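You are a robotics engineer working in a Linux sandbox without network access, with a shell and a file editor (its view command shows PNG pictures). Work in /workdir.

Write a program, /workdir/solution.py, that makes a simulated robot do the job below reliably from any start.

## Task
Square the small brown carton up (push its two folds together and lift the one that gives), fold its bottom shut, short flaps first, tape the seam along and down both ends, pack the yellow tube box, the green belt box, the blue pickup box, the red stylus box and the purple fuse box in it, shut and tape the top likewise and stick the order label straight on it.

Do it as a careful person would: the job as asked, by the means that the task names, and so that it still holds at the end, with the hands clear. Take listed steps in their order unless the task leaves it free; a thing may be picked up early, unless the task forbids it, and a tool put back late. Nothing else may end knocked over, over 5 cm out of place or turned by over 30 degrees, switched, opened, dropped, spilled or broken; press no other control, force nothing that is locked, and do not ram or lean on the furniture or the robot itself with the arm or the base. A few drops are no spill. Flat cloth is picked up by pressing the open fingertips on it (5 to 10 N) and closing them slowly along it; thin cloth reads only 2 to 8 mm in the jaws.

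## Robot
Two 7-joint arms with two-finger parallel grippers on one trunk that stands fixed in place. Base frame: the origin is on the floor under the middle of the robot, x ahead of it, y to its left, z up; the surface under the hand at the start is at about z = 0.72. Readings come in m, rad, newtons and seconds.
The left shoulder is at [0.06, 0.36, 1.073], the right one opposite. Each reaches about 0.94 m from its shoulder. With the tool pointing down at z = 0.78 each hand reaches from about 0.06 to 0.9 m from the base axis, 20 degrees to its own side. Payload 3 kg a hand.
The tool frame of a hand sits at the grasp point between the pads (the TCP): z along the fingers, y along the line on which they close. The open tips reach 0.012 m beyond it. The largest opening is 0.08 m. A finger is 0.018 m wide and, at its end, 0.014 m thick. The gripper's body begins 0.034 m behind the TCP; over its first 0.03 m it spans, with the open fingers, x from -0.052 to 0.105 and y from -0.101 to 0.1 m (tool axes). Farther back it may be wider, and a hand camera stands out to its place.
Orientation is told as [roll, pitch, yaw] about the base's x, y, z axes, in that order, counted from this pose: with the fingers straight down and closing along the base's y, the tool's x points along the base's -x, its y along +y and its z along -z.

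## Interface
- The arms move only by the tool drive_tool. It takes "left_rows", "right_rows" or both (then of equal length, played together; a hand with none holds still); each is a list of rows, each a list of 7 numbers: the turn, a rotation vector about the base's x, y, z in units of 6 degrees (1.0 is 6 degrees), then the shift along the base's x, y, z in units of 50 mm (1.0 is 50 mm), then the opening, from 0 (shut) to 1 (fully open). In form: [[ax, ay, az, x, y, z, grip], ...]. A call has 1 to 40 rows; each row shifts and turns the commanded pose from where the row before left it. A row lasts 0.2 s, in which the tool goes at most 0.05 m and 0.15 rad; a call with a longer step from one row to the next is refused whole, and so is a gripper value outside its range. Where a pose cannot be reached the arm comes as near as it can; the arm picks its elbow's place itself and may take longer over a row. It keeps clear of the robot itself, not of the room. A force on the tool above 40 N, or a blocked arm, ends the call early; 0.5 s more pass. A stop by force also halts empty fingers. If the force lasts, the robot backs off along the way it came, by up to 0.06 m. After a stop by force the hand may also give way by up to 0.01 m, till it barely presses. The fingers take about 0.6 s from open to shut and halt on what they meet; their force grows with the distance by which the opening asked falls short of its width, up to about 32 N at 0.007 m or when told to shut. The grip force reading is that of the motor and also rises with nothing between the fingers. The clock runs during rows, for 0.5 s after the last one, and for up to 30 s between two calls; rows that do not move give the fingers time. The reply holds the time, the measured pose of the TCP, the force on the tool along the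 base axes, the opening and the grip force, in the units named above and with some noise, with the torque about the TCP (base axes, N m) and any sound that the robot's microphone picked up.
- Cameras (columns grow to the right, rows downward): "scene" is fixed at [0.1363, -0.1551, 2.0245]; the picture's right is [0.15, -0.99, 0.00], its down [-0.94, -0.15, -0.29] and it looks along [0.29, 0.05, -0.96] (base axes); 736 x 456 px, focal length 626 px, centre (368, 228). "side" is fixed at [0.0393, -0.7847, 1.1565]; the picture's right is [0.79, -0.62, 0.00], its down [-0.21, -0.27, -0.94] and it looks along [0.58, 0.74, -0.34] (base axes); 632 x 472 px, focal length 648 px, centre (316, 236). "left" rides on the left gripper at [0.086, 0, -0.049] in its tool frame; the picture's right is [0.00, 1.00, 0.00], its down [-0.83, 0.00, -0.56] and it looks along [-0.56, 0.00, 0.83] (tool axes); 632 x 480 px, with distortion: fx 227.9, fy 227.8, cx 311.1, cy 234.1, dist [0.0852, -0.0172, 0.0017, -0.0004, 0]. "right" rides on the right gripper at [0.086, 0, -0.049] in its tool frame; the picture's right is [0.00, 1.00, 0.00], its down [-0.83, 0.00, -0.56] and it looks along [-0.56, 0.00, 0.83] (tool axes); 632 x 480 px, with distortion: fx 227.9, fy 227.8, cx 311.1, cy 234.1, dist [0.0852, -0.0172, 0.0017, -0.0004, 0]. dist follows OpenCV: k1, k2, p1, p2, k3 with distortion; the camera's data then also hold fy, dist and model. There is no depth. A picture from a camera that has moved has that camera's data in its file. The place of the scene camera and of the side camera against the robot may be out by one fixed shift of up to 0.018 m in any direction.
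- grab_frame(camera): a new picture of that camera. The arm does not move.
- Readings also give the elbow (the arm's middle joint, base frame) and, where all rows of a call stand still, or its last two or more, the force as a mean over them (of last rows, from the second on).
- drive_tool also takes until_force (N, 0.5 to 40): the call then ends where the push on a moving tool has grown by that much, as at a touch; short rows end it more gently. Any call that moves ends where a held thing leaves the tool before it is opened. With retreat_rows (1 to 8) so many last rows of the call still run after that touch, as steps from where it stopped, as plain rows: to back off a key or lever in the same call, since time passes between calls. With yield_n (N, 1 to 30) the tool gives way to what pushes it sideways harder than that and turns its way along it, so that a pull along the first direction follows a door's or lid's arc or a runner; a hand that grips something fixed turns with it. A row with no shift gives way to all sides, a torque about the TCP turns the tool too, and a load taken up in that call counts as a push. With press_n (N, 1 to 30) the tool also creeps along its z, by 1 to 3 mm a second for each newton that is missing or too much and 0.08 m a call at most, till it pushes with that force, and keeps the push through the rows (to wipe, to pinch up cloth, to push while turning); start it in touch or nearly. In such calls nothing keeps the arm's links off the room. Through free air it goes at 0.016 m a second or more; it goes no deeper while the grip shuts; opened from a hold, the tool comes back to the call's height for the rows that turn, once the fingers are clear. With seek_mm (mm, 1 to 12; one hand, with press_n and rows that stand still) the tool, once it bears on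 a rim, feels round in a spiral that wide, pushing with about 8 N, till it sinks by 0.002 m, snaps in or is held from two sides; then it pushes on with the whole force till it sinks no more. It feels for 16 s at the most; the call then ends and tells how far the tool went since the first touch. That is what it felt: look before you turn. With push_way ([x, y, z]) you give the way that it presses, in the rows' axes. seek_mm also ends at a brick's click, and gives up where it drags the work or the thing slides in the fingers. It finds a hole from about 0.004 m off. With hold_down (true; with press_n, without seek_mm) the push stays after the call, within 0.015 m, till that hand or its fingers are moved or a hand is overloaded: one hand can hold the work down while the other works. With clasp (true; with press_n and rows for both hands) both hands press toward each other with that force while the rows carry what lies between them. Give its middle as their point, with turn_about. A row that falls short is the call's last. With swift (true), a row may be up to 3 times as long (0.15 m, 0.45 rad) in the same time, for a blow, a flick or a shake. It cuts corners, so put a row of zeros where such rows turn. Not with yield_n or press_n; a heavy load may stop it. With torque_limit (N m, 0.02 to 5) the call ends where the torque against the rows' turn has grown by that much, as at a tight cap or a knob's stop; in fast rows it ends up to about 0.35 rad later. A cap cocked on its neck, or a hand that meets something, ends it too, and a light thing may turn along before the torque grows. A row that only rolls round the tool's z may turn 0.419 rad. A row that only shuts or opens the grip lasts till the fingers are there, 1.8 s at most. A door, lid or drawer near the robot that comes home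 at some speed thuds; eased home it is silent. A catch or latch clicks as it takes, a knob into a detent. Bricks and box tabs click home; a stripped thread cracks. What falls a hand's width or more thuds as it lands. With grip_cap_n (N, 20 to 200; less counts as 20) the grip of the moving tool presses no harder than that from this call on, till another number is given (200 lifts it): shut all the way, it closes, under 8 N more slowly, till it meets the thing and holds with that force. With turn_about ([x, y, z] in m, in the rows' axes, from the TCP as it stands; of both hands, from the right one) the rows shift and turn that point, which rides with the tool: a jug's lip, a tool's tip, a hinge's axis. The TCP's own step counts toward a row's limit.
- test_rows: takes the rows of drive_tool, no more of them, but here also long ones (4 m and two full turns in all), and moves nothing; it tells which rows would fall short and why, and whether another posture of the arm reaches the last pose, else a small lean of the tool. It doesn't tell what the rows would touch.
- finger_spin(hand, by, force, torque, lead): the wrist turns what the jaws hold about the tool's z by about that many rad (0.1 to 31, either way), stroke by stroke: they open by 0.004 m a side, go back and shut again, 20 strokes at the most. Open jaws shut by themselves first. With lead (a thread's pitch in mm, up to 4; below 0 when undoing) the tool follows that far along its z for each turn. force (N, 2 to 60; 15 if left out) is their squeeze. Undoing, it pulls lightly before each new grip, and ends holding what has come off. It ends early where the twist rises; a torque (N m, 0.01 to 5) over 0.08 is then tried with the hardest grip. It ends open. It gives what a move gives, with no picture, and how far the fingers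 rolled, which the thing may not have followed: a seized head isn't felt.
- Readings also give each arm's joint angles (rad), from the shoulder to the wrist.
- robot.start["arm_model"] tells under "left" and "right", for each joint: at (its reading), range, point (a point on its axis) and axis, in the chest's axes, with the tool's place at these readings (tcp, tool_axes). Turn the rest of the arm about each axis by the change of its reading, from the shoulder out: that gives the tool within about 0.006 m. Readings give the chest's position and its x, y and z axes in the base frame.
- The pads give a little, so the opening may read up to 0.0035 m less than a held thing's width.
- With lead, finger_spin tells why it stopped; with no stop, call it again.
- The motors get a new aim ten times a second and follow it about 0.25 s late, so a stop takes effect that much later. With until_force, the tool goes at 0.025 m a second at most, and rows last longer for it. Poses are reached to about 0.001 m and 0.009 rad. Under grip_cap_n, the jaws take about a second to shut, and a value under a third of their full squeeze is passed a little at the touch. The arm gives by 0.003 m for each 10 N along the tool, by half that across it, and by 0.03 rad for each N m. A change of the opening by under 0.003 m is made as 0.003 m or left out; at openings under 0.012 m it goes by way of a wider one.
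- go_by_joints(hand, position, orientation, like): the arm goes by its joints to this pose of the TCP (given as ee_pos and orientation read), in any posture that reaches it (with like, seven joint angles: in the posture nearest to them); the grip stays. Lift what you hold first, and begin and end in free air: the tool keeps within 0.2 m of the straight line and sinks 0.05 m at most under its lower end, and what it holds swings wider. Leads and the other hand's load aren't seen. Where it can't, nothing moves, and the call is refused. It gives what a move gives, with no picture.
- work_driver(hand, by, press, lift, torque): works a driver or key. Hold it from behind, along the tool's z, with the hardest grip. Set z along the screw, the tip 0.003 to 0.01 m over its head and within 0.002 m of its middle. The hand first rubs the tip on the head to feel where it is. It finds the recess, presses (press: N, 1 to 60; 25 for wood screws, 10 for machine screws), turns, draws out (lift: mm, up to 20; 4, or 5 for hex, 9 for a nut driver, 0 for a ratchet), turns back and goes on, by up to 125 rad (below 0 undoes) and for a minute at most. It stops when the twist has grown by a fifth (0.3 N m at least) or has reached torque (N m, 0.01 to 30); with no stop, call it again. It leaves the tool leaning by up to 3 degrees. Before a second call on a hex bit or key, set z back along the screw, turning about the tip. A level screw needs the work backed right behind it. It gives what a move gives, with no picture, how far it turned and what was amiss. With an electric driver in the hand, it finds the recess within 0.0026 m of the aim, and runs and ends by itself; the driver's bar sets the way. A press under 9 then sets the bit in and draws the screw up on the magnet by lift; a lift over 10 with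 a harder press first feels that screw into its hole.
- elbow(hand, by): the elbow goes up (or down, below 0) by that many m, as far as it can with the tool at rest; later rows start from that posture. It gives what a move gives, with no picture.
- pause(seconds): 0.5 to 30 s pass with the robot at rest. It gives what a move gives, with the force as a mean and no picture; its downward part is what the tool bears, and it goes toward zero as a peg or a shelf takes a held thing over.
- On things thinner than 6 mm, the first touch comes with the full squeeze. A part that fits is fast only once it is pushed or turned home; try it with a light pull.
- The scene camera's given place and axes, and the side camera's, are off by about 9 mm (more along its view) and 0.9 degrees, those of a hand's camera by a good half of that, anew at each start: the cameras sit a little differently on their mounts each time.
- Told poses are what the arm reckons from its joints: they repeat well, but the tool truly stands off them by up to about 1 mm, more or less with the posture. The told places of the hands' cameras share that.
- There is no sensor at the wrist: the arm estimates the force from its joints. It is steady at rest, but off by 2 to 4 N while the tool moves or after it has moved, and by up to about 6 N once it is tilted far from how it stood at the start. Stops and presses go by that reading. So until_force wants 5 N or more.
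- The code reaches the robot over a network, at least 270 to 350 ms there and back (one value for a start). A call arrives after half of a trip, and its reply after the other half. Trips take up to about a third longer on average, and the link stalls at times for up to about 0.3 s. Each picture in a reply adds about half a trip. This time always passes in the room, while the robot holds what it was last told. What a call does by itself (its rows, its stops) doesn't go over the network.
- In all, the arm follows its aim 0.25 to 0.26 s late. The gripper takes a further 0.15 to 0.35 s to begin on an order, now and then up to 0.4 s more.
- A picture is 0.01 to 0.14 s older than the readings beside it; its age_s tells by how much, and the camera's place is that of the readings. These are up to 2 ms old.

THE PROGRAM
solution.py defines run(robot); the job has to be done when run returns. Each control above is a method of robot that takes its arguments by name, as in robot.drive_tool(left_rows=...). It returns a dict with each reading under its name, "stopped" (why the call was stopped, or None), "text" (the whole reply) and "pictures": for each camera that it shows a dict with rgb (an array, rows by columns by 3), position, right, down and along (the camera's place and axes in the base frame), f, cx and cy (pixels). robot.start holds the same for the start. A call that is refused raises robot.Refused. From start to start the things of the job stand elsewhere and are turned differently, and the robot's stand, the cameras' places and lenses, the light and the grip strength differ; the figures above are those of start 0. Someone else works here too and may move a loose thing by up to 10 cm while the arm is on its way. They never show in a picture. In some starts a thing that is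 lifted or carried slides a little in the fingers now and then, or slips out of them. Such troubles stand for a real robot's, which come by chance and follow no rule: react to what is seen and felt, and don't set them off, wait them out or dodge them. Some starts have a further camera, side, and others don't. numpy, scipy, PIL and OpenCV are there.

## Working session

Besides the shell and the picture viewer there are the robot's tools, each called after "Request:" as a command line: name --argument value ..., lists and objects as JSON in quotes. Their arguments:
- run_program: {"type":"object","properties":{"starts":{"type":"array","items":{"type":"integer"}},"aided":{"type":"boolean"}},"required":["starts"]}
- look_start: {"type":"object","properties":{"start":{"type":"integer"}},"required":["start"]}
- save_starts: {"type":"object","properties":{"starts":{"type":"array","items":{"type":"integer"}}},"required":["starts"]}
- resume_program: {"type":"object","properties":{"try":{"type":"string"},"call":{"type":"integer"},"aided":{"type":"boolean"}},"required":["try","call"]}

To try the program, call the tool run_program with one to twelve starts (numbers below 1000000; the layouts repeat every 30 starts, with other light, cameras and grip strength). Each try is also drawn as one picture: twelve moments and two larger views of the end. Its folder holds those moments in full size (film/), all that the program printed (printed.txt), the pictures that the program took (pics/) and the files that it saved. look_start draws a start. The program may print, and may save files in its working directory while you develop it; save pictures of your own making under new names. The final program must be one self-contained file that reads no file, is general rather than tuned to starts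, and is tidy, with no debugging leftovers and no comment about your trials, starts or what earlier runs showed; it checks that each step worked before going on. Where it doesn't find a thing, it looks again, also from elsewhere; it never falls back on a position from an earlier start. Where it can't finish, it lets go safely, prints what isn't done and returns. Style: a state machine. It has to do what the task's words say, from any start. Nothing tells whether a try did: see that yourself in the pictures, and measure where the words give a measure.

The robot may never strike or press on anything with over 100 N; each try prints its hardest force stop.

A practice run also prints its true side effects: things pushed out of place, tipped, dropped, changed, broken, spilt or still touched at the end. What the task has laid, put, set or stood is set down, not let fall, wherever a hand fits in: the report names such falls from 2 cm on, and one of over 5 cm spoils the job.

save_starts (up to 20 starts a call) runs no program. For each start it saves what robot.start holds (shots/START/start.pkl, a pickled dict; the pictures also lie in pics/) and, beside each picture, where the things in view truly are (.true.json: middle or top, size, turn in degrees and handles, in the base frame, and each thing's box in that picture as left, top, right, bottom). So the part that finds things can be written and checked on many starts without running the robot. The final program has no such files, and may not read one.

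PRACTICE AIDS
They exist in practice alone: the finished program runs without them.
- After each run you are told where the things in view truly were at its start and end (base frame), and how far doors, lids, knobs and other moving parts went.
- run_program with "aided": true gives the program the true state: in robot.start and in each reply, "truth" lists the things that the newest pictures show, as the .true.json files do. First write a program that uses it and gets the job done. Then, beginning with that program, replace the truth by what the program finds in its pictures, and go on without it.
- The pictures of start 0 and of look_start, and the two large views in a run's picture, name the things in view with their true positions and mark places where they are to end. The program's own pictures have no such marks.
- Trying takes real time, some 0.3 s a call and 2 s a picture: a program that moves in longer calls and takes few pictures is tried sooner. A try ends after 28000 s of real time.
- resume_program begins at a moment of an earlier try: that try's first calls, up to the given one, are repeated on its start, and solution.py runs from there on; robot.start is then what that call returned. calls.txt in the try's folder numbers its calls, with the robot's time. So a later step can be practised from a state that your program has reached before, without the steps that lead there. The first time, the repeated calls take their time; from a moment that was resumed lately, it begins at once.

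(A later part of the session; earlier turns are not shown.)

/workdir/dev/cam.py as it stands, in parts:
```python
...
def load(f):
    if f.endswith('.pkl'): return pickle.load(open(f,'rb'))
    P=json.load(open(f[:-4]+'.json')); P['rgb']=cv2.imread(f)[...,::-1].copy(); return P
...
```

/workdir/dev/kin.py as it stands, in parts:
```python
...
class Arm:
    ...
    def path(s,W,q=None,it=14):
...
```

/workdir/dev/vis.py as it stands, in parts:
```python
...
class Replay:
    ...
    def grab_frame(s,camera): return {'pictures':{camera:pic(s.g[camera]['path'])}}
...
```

```bash
cd /workdir; cat > tools/tape_plain.py <<'EOF'
import sys,glob,json,os,cv2,numpy as np
def pairs(d):
    fs=sorted(f for f in glob.glob(d+'/pics/*.json') if not os.path.basename(f).startswith('000'))
    cams=[os.path.basename(f)[:-5].split('_')[1] for f in fs]
    out=[]
    for i in range(2,len(fs)-1):
        if cams[i]=='left' and cams[i+1]=='right':
            a,b=[json.load(open(f)) for f in fs[i:i+2]]
            v=np.array(a['position'])-np.array(b['position']); z=a['position'][2]
            if abs(np.linalg.norm(v)-0.471)<0.008 and abs(a['position'][2]-b['position'][2])<0.004 and (abs(z-1.0735)<0.004 or abs(z-1.0065)<0.004):
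                out.append((fs[i],fs[i+1],a,b))
    return out
def crop(f,c,mid):
    # a pinhole view aimed at the carton's end
    im=cv2.imread(f[:-5]+'.png'); p=np.array(c['position'])
    al=mid-p; al/=np.linalg.norm(al); r=np.cross(al,[0,0,1]); r/=np.linalg.norm(r); dn=np.cross(al,r)
    u,v=np.meshgrid(np.arange(330)-165,np.arange(250)-125); rays=al+u[...,None]/400*r+v[...,None]/400*dn
    R=np.array([c['right'],c['down'],c['along']]); q=rays@R.T
    K=np.array([[c['f'],0,c['cx']],[0,c['fy'],c['cy']],[0,0,1]])
    px=cv2.projectPoints(q.reshape(-1,3),np.zeros(3),np.zeros(3),K,np.array(c['dist'],float))[0].reshape(250,330,2).astype(np.float32)
    o=cv2.remap(im,px,None,cv2.INTER_CUBIC); g=110/np.median(o[80:200,100:230].max(axis=2))*1.35
    return np.clip(o*g,0,255).astype(np.uint8)
rows=[]
ds=sorted(glob.glob('runs/%s_*'%sys.argv[1]))[int(sys.argv[2]):int(sys.argv[3])]
for d in ds:
    P=pairs(d); last={}
    for fa,fb,a,b in P: last[a['position'][2]>1.04]=(fa,fb,a,b)
    row=[]
    for k in (True,False):
        fa,fb,a,b=last[k]; mid=(np.array(a['position'])+b['position'])/2; mid[2]=a['position'][2]-0.215
        for f,c in ((fa,a),(fb,b)):
            o=crop(f,c,mid); cv2.putText(o,d[-4:]+(' bottom ' if k else ' top ')+os.path.basename(f)[:-5],(3,14),0,0.45,(0,255,0)); row.append(o)
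    rows.append(np.hstack(row))
cv2.imwrite(sys.argv[4],np.vstack(rows))
EOF
python3 tools/tape_plain.py 112 0 4 v/t1.png; python3 tools/tape_plain.py 112 4 8 v/t2.png; python3 tools/tape_plain.py 112 8 12 v/t3.png
```

```text
Traceback (most recent call last):
  File "/workdir/tools/tape_plain.py", line 30, in <module>
    fa,fb,a,b=last[k]; mid=(np.array(a['position'])+b['position'])/2; mid[2]=a['position'][2]-0.215
              ~~~~^^^
KeyError: True
```

View /workdir/v/t1.png

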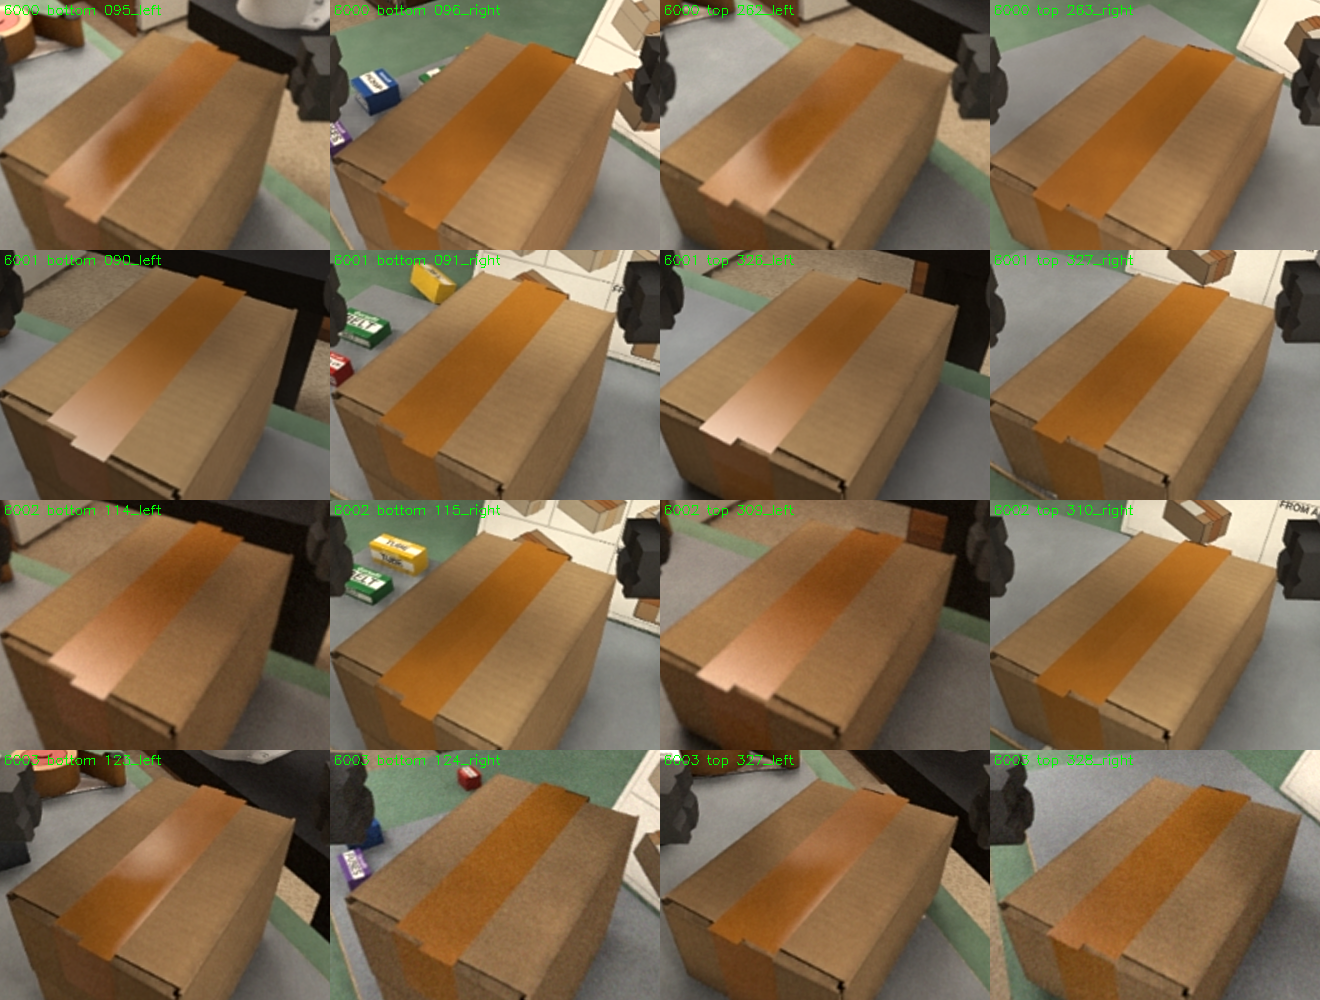

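```bash
cd /workdir; sed -i 's/<0.008 and abs(a\[.position.\]\[2\]-b\[.position.\]\[2\])<0.004/<0.012 and abs(a["position"][2]-b["position"][2])<0.012/; s#/400\*r#/300*r#; s#/400\*dn#/300*dn#; s/-0.215$/-0.26/' tools/tape_plain.py; python3 tools/tape_plain.py 112 0 4 v/t1.png; python3 tools/tape_plain.py 112 4 8 v/t2.png; python3 tools/tape_plain.py 112 8 12 v/t3.png
```

```text
(no output)
```

View /workdir/v/t1.png

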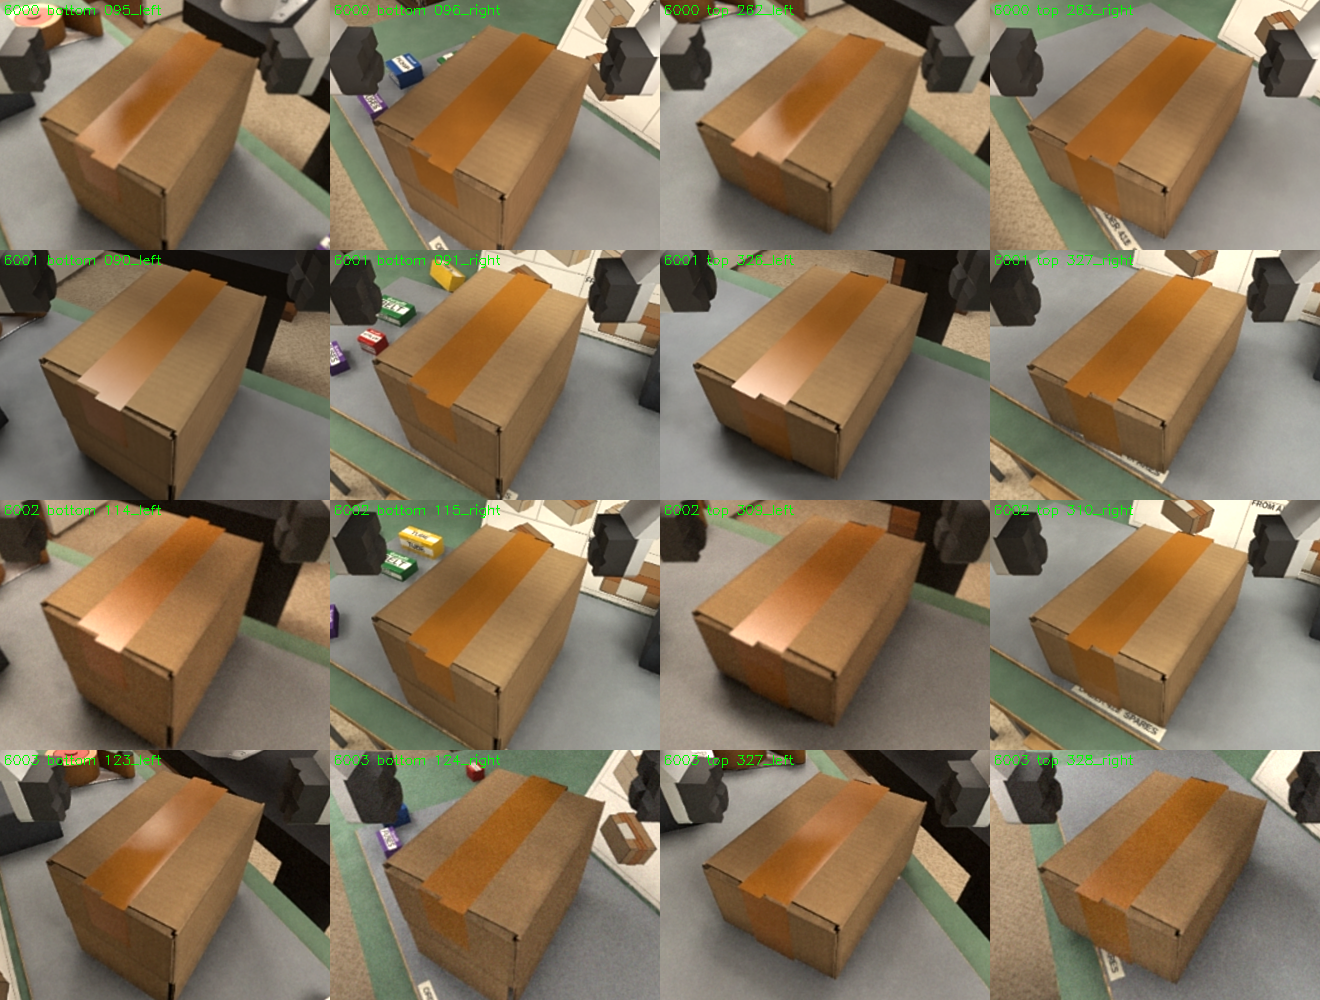

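View /workdir/v/t2.png

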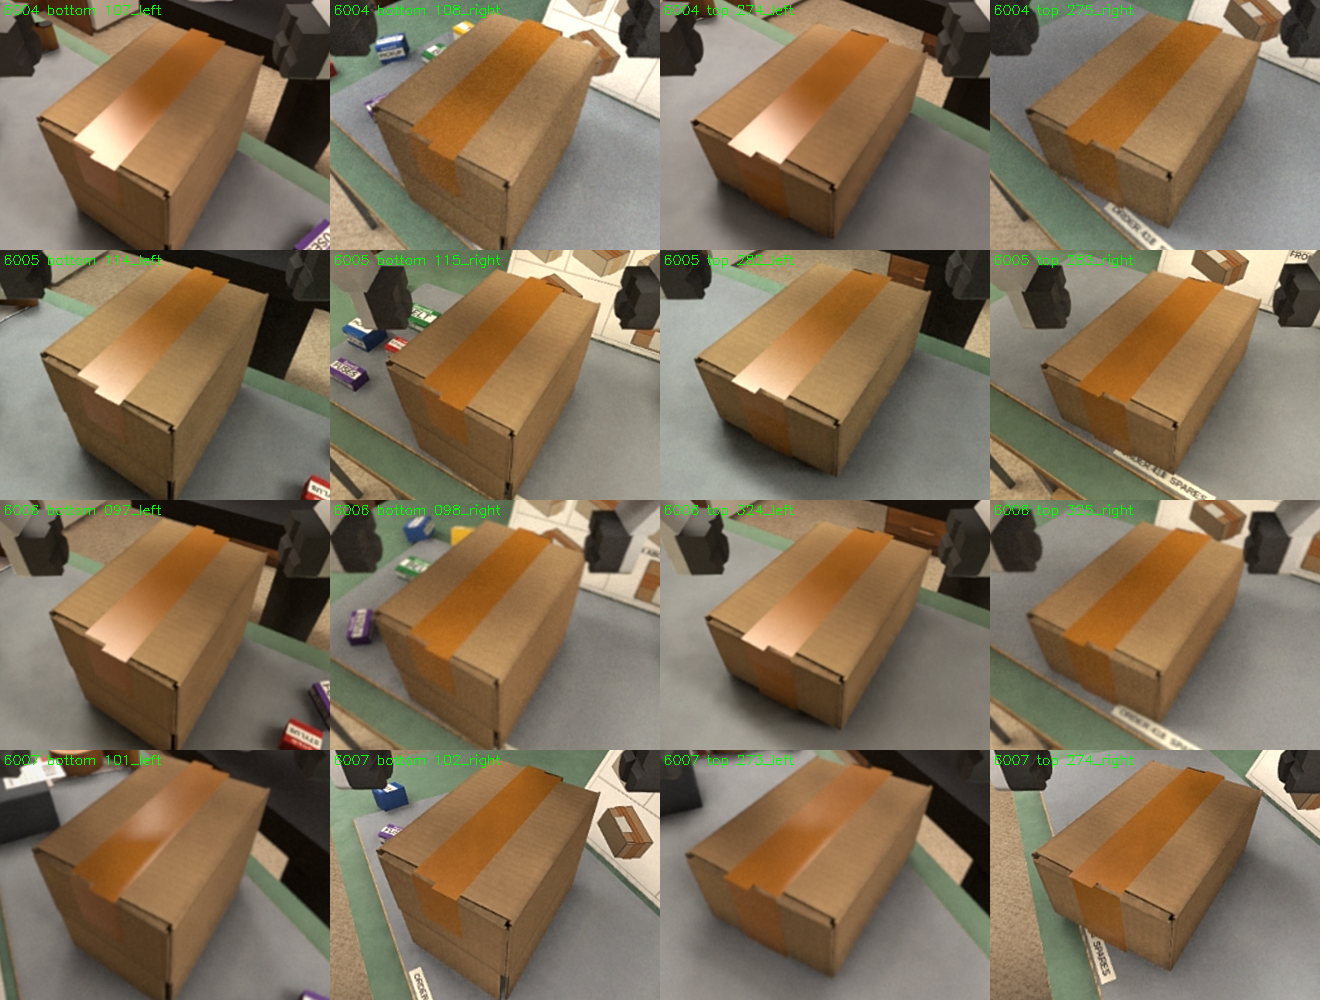

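View /workdir/v/t3.png

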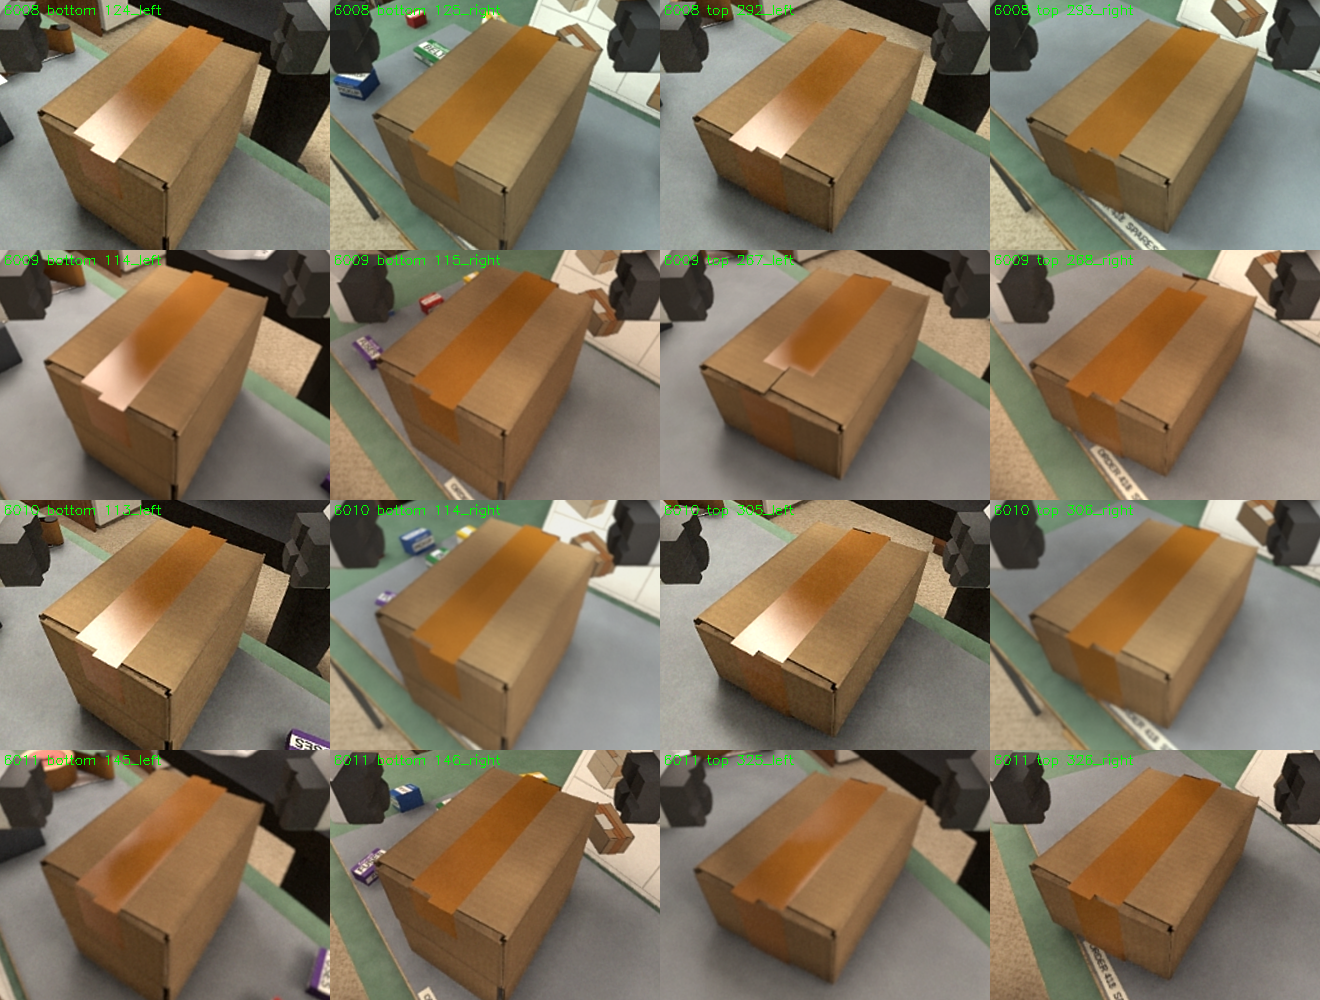

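```bash
cd /workdir; grep -n "def taped" -A48 src/30_eyes.py; grep -n "def find_gun_slide" -A32 src/30_eyes.py; grep -n "def gun_pose" -A22 src/50_paths.py; sed -n 205,245p runs/112_start6009/calls.txt; ls runs/112_start6009/pics | tail -44 | grep png | tr '\n' ' '; cat dev/vis.py
```

```text
434:    def taped(self, views, carton):
435-        """Whether tape shows all along the seam and, without a gap, well down both ends."""
436-        def contrast(near, up):
437-            return max(tape_contrast(view, carton, near, up) for view in views)
438-
439-        ends = (-LENGTH / 2 - CARD, LENGTH / 2 + CARD)
440-        return (all(contrast(near, 0.002) > 0.045 for near in (-0.075, -0.025, 0.025, 0.075))
441-                and all(0.045 < contrast(end, -0.012) < 2 * contrast(end, up)
442-                        for end in ends for up in (-0.025, -0.032)))
443-
444-    def find_laid_label(self, views, carton):
445-        return fit_label(views, Block(carton.point(0.036, 0, 0.003), rot(Z, carton.yaw - 90),
446-                                      LABEL_SIZE))
447-
448-
408:    def find_gun_slide(self):
409-        """How far the gun has slid in the right hand, told by the inner edge of its roll."""
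410-        hand = self.arms.pose("right")
411-        view = replace(self.look("right")[0], screens=[])
412-
413-        def scene(slide):
414-            core = Disc(hand.p + hand.R @ (ROLL_CORE + slide), hand.R, vec(0.0762, 0.0762, 0))
415-            return [(view, -view.light, [core])]
416-
417-        slide, support = fit(scene, np.zeros(3), [0.01, 0.002, 0.004],
418-                             (60, 40, 24, 16, 10, 6, 4, 3))
419-        return slide * vec(1, 0, 1) if support > 0.5 else None
420-
421-    def find_label(self, views, board):
422-        return fit_label(views, board.part((0.063, -0.208, 0.075), LABEL_SIZE))
423-
424-    def shows_inside(self, views, carton, name):
425-        """Whether a box's colour shows in the carton, outside dark corners whose grain has any."""
426-        bottom = Block(carton.point(0, 0, -0.05), rot(Z, carton.yaw), vec(0.11, 0.19, 0.05))
427-        for view in views:
428-            lit = view.light + np.maximum(0, np.maximum(view.warm, -view.yellow)) > math.log(40)
429-            mask = colour_mask(view, ITEMS[name].colour) * region(view, bottom) * lit
430-            if cv2.erode(mask, np.ones((3, 3))).sum() > 10:
431-                return True
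432-        return False
433-
434-    def taped(self, views, carton):
435-        """Whether tape shows all along the seam and, without a gap, well down both ends."""
436-        def contrast(near, up):
437-            return max(tape_contrast(view, carton, near, up) for view in views)
438-
439-        ends = (-LENGTH / 2 - CARD, LENGTH / 2 + CARD)
440-        return (all(contrast(near, 0.002) > 0.045 for near in (-0.075, -0.025, 0.025, 0.075))
220:def gun_pose(carton, slide, near, up, slope, speed=0.05, wait=0.0):
221-    """The right hand with the gun's roller at a place over the seam and its handle at a slope."""
222-    s, c = sincos(slope)
223-    R = frame(carton.left, -(carton.near * c + Z * s))
224-    R = rot(Z, -carton.skew * np.interp(up, [-0.01, 0.005], [1, 0])) @ R   # flat on the end walls
225-    return Pose(carton.point(0, near, up + 0.002) - R @ (ROLLER + slide), R, None, speed, wait)
205 535.6 s drive_tool
206 538.4 s drive_tool
207 545.2 s drive_tool
208 547.6 s drive_tool
209 547.9 s grab_frame
210 549.9 s drive_tool
211 554.2 s drive_tool
212 557.5 s drive_tool
213 558.7 s drive_tool
214 565.0 s drive_tool
215 566.8 s drive_tool
216 571.8 s drive_tool
217 575.8 s drive_tool
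218 578.4 s drive_tool
219 581.0 s drive_tool
220 583.6 s drive_tool
221 588.3 s go_by_joints
222 592.1 s drive_tool
223 592.4 s test_rows
224 599.1 s drive_tool
225 600.5 s drive_tool
226 603.1 s drive_tool
227 603.4 s grab_frame
228 603.9 s grab_frame
229 607.1 s drive_tool
230 610.7 s drive_tool
231 612.5 s go_by_joints
232 612.8 s grab_frame
233 616.2 s drive_tool
234 616.5 s grab_frame
235 618.9 s drive_tool
236 624.6 s drive_tool
237 631.6 s drive_tool
238 635.3 s drive_tool
239 640.3 s drive_tool
240 646.4 s drive_tool
241 648.0 s drive_tool
242 650.0 s drive_tool
243 655.9 s go_by_joints
244 657.4 s drive_tool
245 658.4 s go_by_joints
196_right.png 201_left.png 204_left.png 210_left.png 211_right.png 216_left.png 219_left.png 220_right.png 226_left.png 227_right.png 236_right.png 238_right.png 241_right.png 248_right.png 267_left.png 268_right.png 273_right.png 275_right.png 288_left.png 289_right.png 295_left.png 296_right.png """Replays recorded pictures through the program's Eyes."""
import sys,os,pickle,time,glob; sys.path.insert(0,'/workdir')
from dev.data import *
exec(open('/workdir/dev/prog.py').read()); exec(open('/workdir/dev/h_truth.py').read().split('class TrueEyes')[0])
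def unflat(o):
    if isinstance(o,tuple) and len(o)==2 and o[0] in ('Block','Carton','Pose'): return globals()[o[0]](**{k:unflat(v) for k,v in o[1].items()})
    if isinstance(o,dict): return {k:unflat(v) for k,v in o.items()}
    return o
class Replay:
    def __init__(s): s.robot=s; s.g={}
    def grab_frame(s,camera): return {'pictures':{camera:pic(s.g[camera]['path'])}}
    def pose(s,h): return unflat(next(iter(s.g.values()))['aim'])[h]
    def width(s,h): return s.pose(h).opening or 0.02
def look(eyes,gs):
    eyes.arms.g={g['cam']:g for g in gs}; return eyes.look(*[g['cam'] for g in gs])
def groups(d):
    out=[]
    for g in grabs(d):
        if g['cam']=='scene': continue
        if out and len(out[-1])==1 and g['n']==out[-1][0]['n']+1 and g['cam']!=out[-1][0]['cam']: out[-1].append(g)
        else: out.append([g])
    return out
def surveyed(*pre):
    for d in runs(*(pre or ('05','06','07','08'))):
        try: G=groups(d)
        except Exception: continue
        if len(G)>=3 and all(g[0]['state']=='survey' and len(g)==2 for g in G[:3]): yield d,G
def calibrated(d,G,fresh=False):
    f='/workdir/cal/'+d.split('/')[-1]+'.pkl'; e=Eyes(Replay())
    if fresh or not os.path.exists(f):
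        v=look(e,G[0]); b0=e.find_board(v); v+=look(e,G[1])+look(e,G[2]); _,b,c=e.calibrate(v,b0)
        pickle.dump((e.mounts,e.casts,vars(b0),vars(b),c and vars(c)),open(f,'wb'))
    e.mounts,e.casts,b0,b,c=pickle.load(open(f,'rb'))
    return e,Block(**b0),Block(**b),c and Carton(**c)
def draw(view,g,solids,color=(0,255,255),free=True,im=None,scale=1):
    if im is None: im=cv2.resize(cv2.imread(g['path']),None,fx=scale,fy=scale,interpolation=cv2.INTER_CUBIC)
    for p in contours(view,solids,free=free)[1]: cv2.circle(im,tuple(((p+0.5)*scale*8).astype(int).tolist()),6,color,-1,cv2.LINE_AA,3)
    return im
from tools.mont import mont

def eyes_of(d):
    S=pickle.load(open(d+'/states.pkl','rb')); e=Eyes(Replay()); e.fits=[]; vars(e).update(unflat(S[-1]['eyes'])); return e,unflat(S[-1]['board'])
```

```bash
cd /workdir; python3 - <<'EOF'
import cv2,numpy as np,glob
d='runs/112_start6009/pics/'
a=cv2.imread(d+'267_left.png')[130:400,160:470]; b=cv2.imread(d+'268_right.png')[130:400,160:470]
o=np.hstack([cv2.resize(np.clip(x*1.5,0,255).astype(np.uint8),None,fx=2.2,fy=2.2,interpolation=cv2.INTER_CUBIC) for x in (a,b)])
cv2.imwrite('v/a.png',o)
EOF
```

```text
(no output)
```

View /workdir/v/a.png

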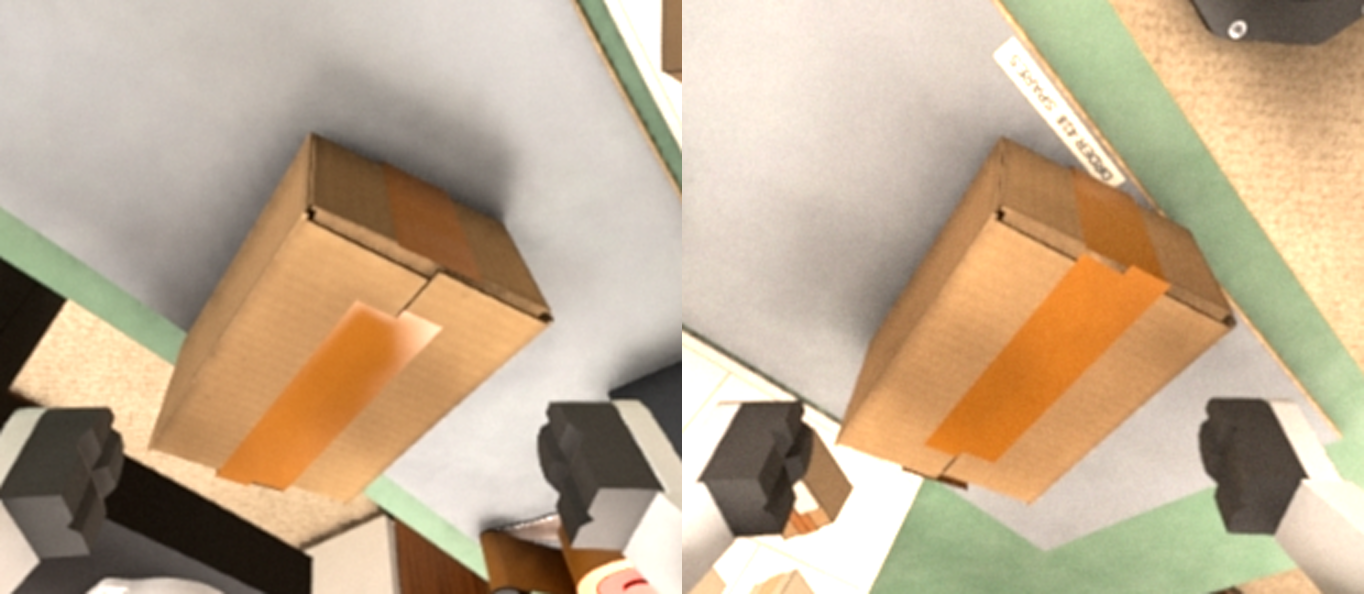

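```bash
cd /workdir; cat dev/h_log.py | head -70; cat dev/h_opt.py | head -30; grep -n "def tape_contrast" -A22 src/30_eyes.py; grep -n "ROLLER\b" src/*.py | head; grep -n "def side_pin" -A8 src/50_paths.py;  grep -n "def seam_pin" -A10 src/50_paths.py; d=$(ls -d runs/111_* | head -1); grep -n "tape" $d/printed.txt | head -20
```

```text
# ---- dev: logging, state saving, resuming
import pickle as _pk, base64 as _b64, time as _time
_LOG=open('log.txt','w'); _JOINTS=open('joints.txt','w'); _SAVED=[]; _GRABS=[]; _TRUTH={}
def log(*a): print(*a,file=_LOG,flush=True)
def _flat(o):
    if isinstance(o,(Block,Carton,Pose)): return (type(o).__name__,{k:_flat(v) for k,v in vars(o).items()})
    if isinstance(o,dict): return {k:_flat(v) for k,v in o.items()}
    return o
def _unflat(o):
    if isinstance(o,tuple) and len(o)==2 and o[0] in ('Block','Carton','Pose'): return globals()[o[0]](**{k:_unflat(v) for k,v in o[1].items()})
    if isinstance(o,dict): return {k:_unflat(v) for k,v in o.items()}
    return o
def _angles(T):
    o=[]
    for t in T:
        n=t['name']
        if n=='small brown carton': o.insert(0,f"C{t['centre']}y{t['yaw']:.0f}t{t['tilt']}")
        elif 'now' in t and 'carton' in n: o.append(''.join(w[0] for w in n.split()[3:])+f"{t['now']:.0f}")
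    return ' '.join(sorted(o)).replace(', ',',')
class Spy:
    def __init__(s,robot): s._r=robot; s.start=robot.start; s.Refused=robot.Refused; s.t=robot.start.get('t',0); s.n=0; s.job=None; s.state=''; s.grip=0; s.see(robot.start)
    def see(s,r):
        for t in r.get('truth',[]): _TRUTH[t['name']]=dict(t,seen=s.n)
    def __getattr__(s,name):
        f=getattr(s._r,name)
        def call(**k):
            s.n+=1
            try: r=f(**k)
            except s.Refused as e: log('  #%d'%s.n,name,'REFUSED',e); raise
            s.t=r.get('t',s.t); s.see(r); s.grip=max(s.grip,r.get('right_grasp_force',0))
            if name=='grab_frame':
                j=s.job; _GRABS.append(dict(n=s.n,cam=k['camera'],state=s.state,t=s.t,truth=dict(_TRUTH),carton=_flat(j.carton),aim=_flat(j.arms.aim),packed=[n for n in ITEMS if n not in j.boxes],done=set(j.done)))
                _pk.dump(_GRABS,open('grabs.pkl','wb'))
            elif name=='test_rows':
                if 'fall short' in r['text']: log('  #%d'%s.n,'test:',r['text'][:150].replace('\n',' '))
            else:
                extra=[l[:170] for l in r['text'].split('\n') if l.startswith('heard') or 'reach' in l]
                _JOINTS.write('%d %s %s %s %s %s\n'%(s.n,s.state,*[np.round(r[h+k],2).tolist() for k in ('_joint angles','_elbow') for h in HANDS])); _JOINTS.flush()
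                hs=[h for h in HANDS if h+'_rows' in k or k.get('hand')==h]
                log('  #%d t%.0f'%(s.n,s.t),name[:5],*[f"{h[0]}{r[h+'_ee_pos']}F{np.round(r[h+'_wrist_force']).astype(int).tolist()}w{r[h+'_gripper_width']}".replace(', ',',') for h in hs],r['stopped'] or '',*extra,_angles(r.get('truth',[])))
            return r
        return call
_KEEP=('board','carton','boxes','done','gun_home','gun_slide','strips','inspected')
def _traced(name):
    f=getattr(Job,name)
    def g(self):
        spy=self.arms.robot; spy.state=name
        _SAVED.append(dict(n=spy.n,t=spy.t,state=name,aim=_flat(self.arms.aim),eyes=_flat({k:v for k,v in vars(self.eyes).items() if k in('mounts','casts')}),truth=dict(_TRUTH),**{k:_pk.loads(_pk.dumps(_flat(getattr(self,k)))) for k in _KEEP}))
        _pk.dump(_SAVED,open('states.pkl','wb'))
        c=self.carton
        log('[%d] %s t=%.0f'%(len(_SAVED)-1,name,spy.t),c and '%s %.3f %.3f y%.1f s%.0f %s'%(c.posture,c.x,c.y,c.yaw,c.skew,np.round(c.flaps).astype(int)))
        if name==STOP_AT[0] and (STOP_AT[1] is None or c.posture==STOP_AT[1]): raise SystemExit
        try: return f(self)
        except Trouble as e:
            log('  TROUBLE',e); _TROUBLES.append(e)
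            if len(_TROUBLES)>MAX_TROUBLES:
                for cam in ('scene','left','right'): spy.grab_frame(camera=cam)
                print('stop at',name,e); raise SystemExit
            raise
    setattr(Job,name,g)
for _n in 'survey assess clear square stand fold_short fold_long tape inspect_tape tip_over set_upright spread pack label press_label inspect_label raise_flaps stow_gun pin inspect_flaps'.split():
    if hasattr(Job,_n): _traced(_n)
_move0=Arms.move
def _move(self,left=None,right=None,**o):
    r=_move0(self,left,right,**o); j=self.robot.job; out=[]
    for h,p in zip(HANDS,(left,right)):
        if p:
            m,a=self.pose(h),self.aim[h]; out.append(h[0]+'e'+str(np.round((m.p-a.p)*1000,1).tolist())+str(np.round(np.degrees(rotvec(m.R@a.R.T)),1).tolist()))

STOP_AT=(None,None); MAX_TROUBLES=8
267:def tape_contrast(view, carton, near, up):
268-    """How much the middle of the carton differs from both its sides at a place along the seam."""
269-    lefts = np.add.outer((-0.043, 0, 0.043), np.linspace(-0.012, 0.012, 25))
270-    points = carton.point(0, near, up) + lefts[..., None] * azimuth(carton.yaw - carton.skew)
271-    if not view.shows(points + unit(view.p - points[1, 12]) * 0.01, carton.panels()).all():
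272-        return 0.0
273-    shades = np.array([np.median(sample(channel, view.project(points)), axis=1)
274-                       for channel in (view.warm, view.yellow / 2, view.light / 4)])
275-    return np.linalg.norm(shades @ vec(-0.5, 1, -0.5))
276-
277-
278-class Eyes:
279-    """Finds things with the two hand cameras."""
280-
281-    def __init__(self, arms):
282-        self.arms = arms
283-        self.mounts = {hand: np.zeros(6) for hand in HANDS}
284-        self.casts = {hand: np.zeros(2) for hand in HANDS}
285-
286-    def look(self, *hands):
287-        """New views from the cameras of these hands."""
288-        screens = [block for hand in HANDS
289-                   for block in hand_blocks(self.arms.pose(hand), self.arms.width(hand))]
src/20_things.py:115:ROLLER = vec(0.17, 0.0345, 0.01)            # the middle of its axle, likewise
src/50_paths.py:225:    return Pose(carton.point(0, near, up + 0.002) - R @ (ROLLER + slide), R, None, speed, wait)
173:def side_pin(carton, up, **how):
174-    """The left hand on the shut carton, clear of the gun's way and of the robot's trunk."""
175-    R = downward(carton.left, np.interp(carton.x, [0.42, 0.45], [36, 45]))
176-    return tip(carton.point(0.052, 0, 0.002 + up), R, OPEN, x=FINGER_EDGE, **how)
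177-
178-
179-def spreading_path(carton, side):
180-    """A hand reaches into the carton and bends a long flap far outward, so that it stays level."""
181-    outward = carton.left * side
157:def seam_pin(carton, angle, up=0.0, **how):
158-    """The left hand with one finger on the left long flap; at 90 degrees it pins both flaps."""
159-    s, c = sincos(angle)
160-    opening = np.interp(angle, [0, 60], [OPEN, 0.048])
161-    point = carton.point(LONG_HINGE - 0.045 * s + 0.002 * c - opening / 2, 0.078,
162-                         0.045 * c + 0.002 * s + up)
163-    return tip(point, downward(carton.near, 10), opening, x=FINGER_EDGE, **how)
164-
165-
166-def straddling(carton, angle, up=0.0, **how):
167-    """The left hand with a finger on each long flap while both stand at this angle."""
1:The carton is packed, taped and labelled.
```

```bash
cd /workdir; python3 - <<'EOF'
import cv2,numpy as np,glob
d='runs/112_start6011/pics/'
a=cv2.imread(d+'101_left.png')[110:400,160:470]; b=cv2.imread(d+'102_right.png')[110:400,160:470]
o=np.hstack([cv2.resize(np.clip(x*1.5,0,255).astype(np.uint8),None,fx=2.0,fy=2.0,interpolation=cv2.INTER_CUBIC) for x in (a,b)])
cv2.imwrite('v/a.png',o)
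EOF
```

```text
(no output)
```

View /workdir/v/a.png

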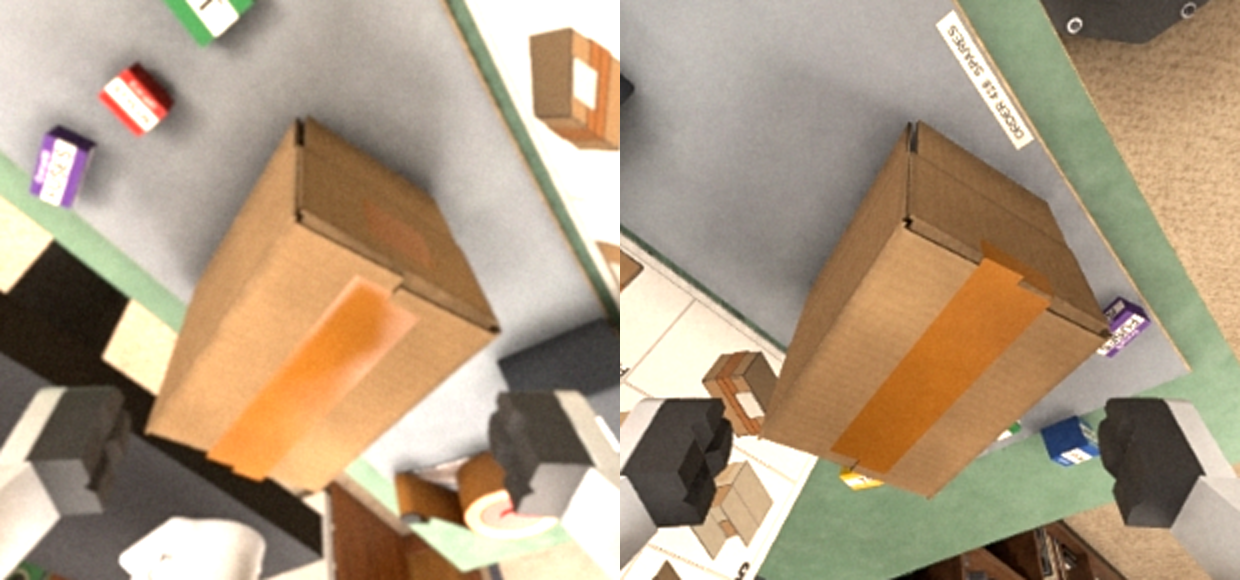

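```bash
cd /workdir; cp solution.py dev/final_112.py; cat > solution.py <<'EOF'
def run(robot):
    s=robot.start
    print(s['text'][:1500])
    for t in s.get('truth',[]):
        if 'gun' in t['name'] or t['name']=='small brown carton': print(t)
    for c in ('right','left','scene'):
        r=robot.grab_frame(camera=c)
    for t in r.get('truth',[]):
        if 'gun' in t['name'] or 'top flap' in t['name'] or t['name']=='small brown carton': print(t['name'],t['centre'],t['yaw'],t.get('tilt'),t.get('now'))
EOF
python3 - <<'EOF'
import glob,re
# forces after the far-wall stroke and after the first piece of the top, in the last two aided batches
for d in sorted(glob.glob('/workdir/runs/11[01]_*')):
    L=open(d+'/log.txt').read().split('\n'); st=''
    out=[]
    for i,l in enumerate(L):
        if l.startswith('['): st=l.split()[1]; post=l.split()[3] if len(l.split())>3 else ''; seen=0
        elif st=='tape' and 'rip' in l and l.startswith('  #') and seen<2:
            seen+=1
            m=re.search(r'r\[.*?\]F(\[.*?\])w([\d.]+)',l)
            out.append(post[:3]+m.group(1)+m.group(2)[3:])
    print(d[-9:],*out)
EOF
```

```text
start7021 inv[2,-2,-6]221 inv[5,-3,4]221 upr[2,0,-3]221 upr[5,-1,0]221
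start7036 inv[-2,-2,-7]221 inv[1,0,8]221 upr[-3,0,-5]221 upr[1,-1,6]221
start7039 inv[-1,-3,-8]22 inv[0,-4,-5]22 upr[-1,-4,-7]22 upr[-1,-2,-1]22
start7042 inv[-1,-2,-7]22 inv[1,-2,5]22 upr[-1,-2,-8]22 upr[2,1,3]22
start7043 inv[-2,0,-1]22 inv[0,0,0]22 upr[-1,-2,-3]22 upr[1,-1,7]22
start7045 inv[2,-1,-6]22 inv[2,-1,2]22 upr[2,-1,-5]22 upr[3,0,6]22
start7046 inv[4,0,-6]22 inv[7,0,9]22 upr[6,0,-4]22 upr[7,1,7]22
start7047 inv[2,-4,-6]219 inv[4,-4,3]219 upr[3,-4,-7]219 upr[3,-3,0]219
start7048 inv[-2,2,-4]221 inv[-2,1,7]221 upr[-2,3,-4]221 upr[-3,4,9]221
start7049 inv[-2,0,-5]218 inv[0,0,0]218 upr[-2,0,-6]221 upr[-1,1,2]221
start7056 inv[3,1,-2]218 inv[5,2,5]218 upr[3,1,-3]221 upr[6,2,10]221
start7068 inv[1,-2,-5]22 inv[1,0,4]22 upr[0,-3,-5]22 upr[2,0,5]22
start7082 inv[2,0,-4]221 inv[3,1,6]221 upr[1,0,-4]221 upr[3,1,6]221
start7083 inv[0,0,-3]22 inv[2,1,6]22 upr[0,1,-5]22 upr[2,2,7]22
start7085 inv[1,-3,-5]221 inv[2,-3,5]221 upr[-1,-3,-5]221 upr[1,-4,2]221
start7087 inv[1,2,-4]221 inv[0,1,-1]221 upr[2,0,-6]221 upr[1,1,2]221
start7089 inv[0,-1,-2]22 inv[2,1,8]22 upr[-1,0,-5]22 upr[1,0,4]22
start7091 inv[-1,2,-5]221 inv[0,2,2]221 upr[-1,2,-5]221 upr[1,3,2]221
start7094 inv[-2,-4,-9]221 inv[1,-3,0]221 upr[-3,-3,-9]221 upr[0,-1,3]221
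start7098 inv[2,-2,-7]22 inv[5,-2,6]22 upr[2,0,-7]22 upr[3,0,7]22
start7099 inv[-1,-1,-10]221 inv[0,2,-1]221 upr[-1,-1,-9]221 upr[1,0,-2]221
start7100 inv[-1,2,-2]218 inv[0,2,4]218 upr[0,3,-2]218 upr[0,3,6]218
start7103 inv[-3,1,-3]22 inv[-2,2,2]22 upr[-4,0,-4]22 upr[-2,3,4]22
start7107 inv[1,1,-3]22 inv[4,1,6]22 upr[3,2,-3]22 upr[3,3,4]22
```

Request:
resume_program --try "112_start6009" --call 212 --aided true

```text
start 6009: the program crashed; ended at 559 s after 3 calls; force stops 0; side effects: sc carton back top is still touched; sc carton front top is still touched; sc gun is still touched; picture: runs/113_start6009/film.png
truly, at the start (base frame, m): small brown carton middle [0.535, -0.082, 0.732], turned -90.0 degrees; yellow tube box middle [0.685, 0.105, 0.747], turned -90.0 degrees; small brown carton inside top [0.498, -0.083, 0.801], turned -90.0 degrees; green belt box middle [0.767, 0.079, 0.736], turned 135.0 degrees; blue pickup box middle [0.504, 0.203, 0.744], turned -12.0 degrees; red stylus box middle [0.691, -0.089, 0.743], turned -75.0 degrees; purple fuse box middle [0.44, 0.105, 0.741], turned -90.0 degrees; order label middle [0.623, -0.408, 0.805], turned -90.0 degrees; small brown carton back bottom flap middle [0.457, -0.217, 0.74], turned to 0.0 degrees (shut 90.0, open 0.0); small brown carton right bottom flap middle [0.461, -0.25, 0.734], turned to -0.0 degrees (shut 90.0, open 0.0); small brown carton back wall middle [0.535, -0.217, 0.74], turned to 178.0 degrees (shut 90.0, open 0.0); small brown carton right wall middle [0.535, -0.25, 0.734], turned to 2.0 degrees (shut 90.0, open 0.0); packing job board middle [0.56, -0.2, 0.725], turned -90.0 degrees; small brown carton back top flap middle [0.613, -0.217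, 0.74], turned to 0.0 degrees (shut 90.0, open 0.0); small brown carton right top flap middle [0.609, -0.25, 0.734], turned to -0.0 degrees (shut 90.0, open 0.0); small brown carton front bottom flap middle [0.457, -0.082, 0.732], turned to 0.0 degrees (shut 90.0, open 0.0)
truly, at the end (base frame, m): small brown carton middle [0.536, -0.184, 0.775], turned -161.0 degrees; yellow tube box middle [0.554, -0.098, 0.754], turned 20.0 degrees; small brown carton inside top [0.513, -0.118, 0.738], turned -161.0 degrees; green belt box middle [0.554, -0.098, 0.782], turned -160.0 degrees; blue pickup box middle [0.456, -0.137, 0.754], turned -71.0 degrees; red stylus box middle [0.504, -0.137, 0.746], turned -71.0 degrees; purple fuse box middle [0.456, -0.136, 0.782], turned -161.0 degrees; order label middle [0.623, -0.408, 0.805], turned -90.0 degrees; small brown carton right top flap middle [0.446, -0.14, 0.814], turned to 90.0 degrees (shut 90.0, open 0.0); red tape gun middle [0.599, -0.088, 0.977], turned 26.0 degrees; small brown carton right wall middle [0.414, -0.153, 0.775], turned to 87.1 degrees (shut 90.0, open 0.0); small brown carton back top flap middle [0.495, -0.088, 0.818], turned to 90.3 degrees (shut 90.0, open 0.0); small brown carton front top flap middle [0.524, -0.151, 0.818], turned to 90.1 degrees (shut 90.0, open 0.0); small brown carton right bottom flap middle [0.446, -0.14, 0.735], turned to 89.7 degrees (shut 90.0, open 0.0); small brown carton back wall middle [0.484, -0.055, 0.775], turned to 92.9 degrees (shut 90.0, open 0.0); small brown carton back bottom flap middle [0.495, -0.088, 0.732], turned to 90.0 degrees (shut 90.0, open 0.0)
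truly, parts that move: small brown carton back bottom flap turns from 90 (shut) to 0 (open) degrees: 0 at the start, -1.5 to 90.3 on the way, 90 at the end; small brown carton right bottom flap turns from 90 (shut) to 0 (open) degrees: -0 at the start, -0 to 90.6 on the way, 89.7 at the end; small brown carton back wall turns from 90 (shut) to 0 (open) degrees: 178 at the start, 88.8 to 178 on the way, 92.9 at the end; small brown carton right wall turns from 90 (shut) to 0 (open) degrees: 2 at the start, 2 to 91.3 on the way, 87.1 at the end; small brown carton back top flap turns from 90 (shut) to 0 (open) degrees: 0 at the start, -100.4 to 90.3 on the way, 90.3 at the end; small brown carton right top flap turns from 90 (shut) to 0 (open) degrees: -0 at the start, -0 to 90 on the way, 90 at the end; small brown carton front bottom flap turns from 90 (shut) to 0 (open) degrees: 0 at the start, 0 to 90.4 on the way, 89.9 at the end; small brown carton left bottom flap turns from 90 (shut) to 0 (open) degrees: 0 at the start, 0 to 90.7 on the way, 89.6 at the end
t: 557.5
left_ee_pos: [0.4439, -0.145, 0.8328]
left_orientation: [-0.007, -0.169, 0.324]
left_wrist_force: [0.1, -0.2, 15.9]
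left_still pressing with: 15
left_ft_torque: [0.44, 0.26, -0.23]
left_gripper_width: 0.0484
left_grasp_force: 0.3
left_joint angles: [1.314, 0.614, -0.382, 1.93, 0.099, 0.585, 1.244]
left_elbow: [0.1518, 0.1311, 1.2872]
right_ee_pos: [0.5851, -0.1057, 1.0021]
right_orientation: [-1.571, -1.503, -2.803]
right_wrist_force: [0.3, 1.2, -9.4]
right_ft_torque: [0.44, 0.09, 0.1]
right_gripper_width: 0.0218
right_grasp_force: 44.0
right_joint angles: [-0.745, 0.792, 0.969, 1.948, 0.935, 1.304, -2.356]
right_elbow: [0.2959, -0.4848, 1.2618]
right joints allow a turn about the tool's z of: [4.538, -1.92]
chest position: [-0.0003, 0.0003, 1.0731]
chest axes: [[1.0, 0.0, 0.0001], [0.0, 1.0, -0.0002], [-0.0001, 0.0002, 1.0]]
{'name': 'small brown carton', 'centre': [0.536, -0.184, 0.775], 'size': [0.2, 0.086, 0.004], 'yaw': -161.0, 'tilt': 90, 'foot_top_z': [0.732, 0.818]}
{'name': 'red tape gun', 'centre': [0.599, -0.087, 0.977], 'size': [0.307, 0.125, 0.058], 'yaw': 26.0, 'tilt': 90, 'foot_top_z': [0.819, 1.136], 'handles': [[0.576, -0.097, 1.069]]}
small brown carton [0.536, -0.184, 0.775] -161.0 90 None
Traceback (most recent call last):
  File "solution.py", line 9, in run
    if 'gun' in t['name'] or 'top flap' in t['name'] or t['name']=='small brown carton': print(t['name'],t['centre'],t['yaw'],t.get('tilt'),t.get('now'))
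                                                                                                                     ~^^^^^^^
KeyError: 'yaw'
```

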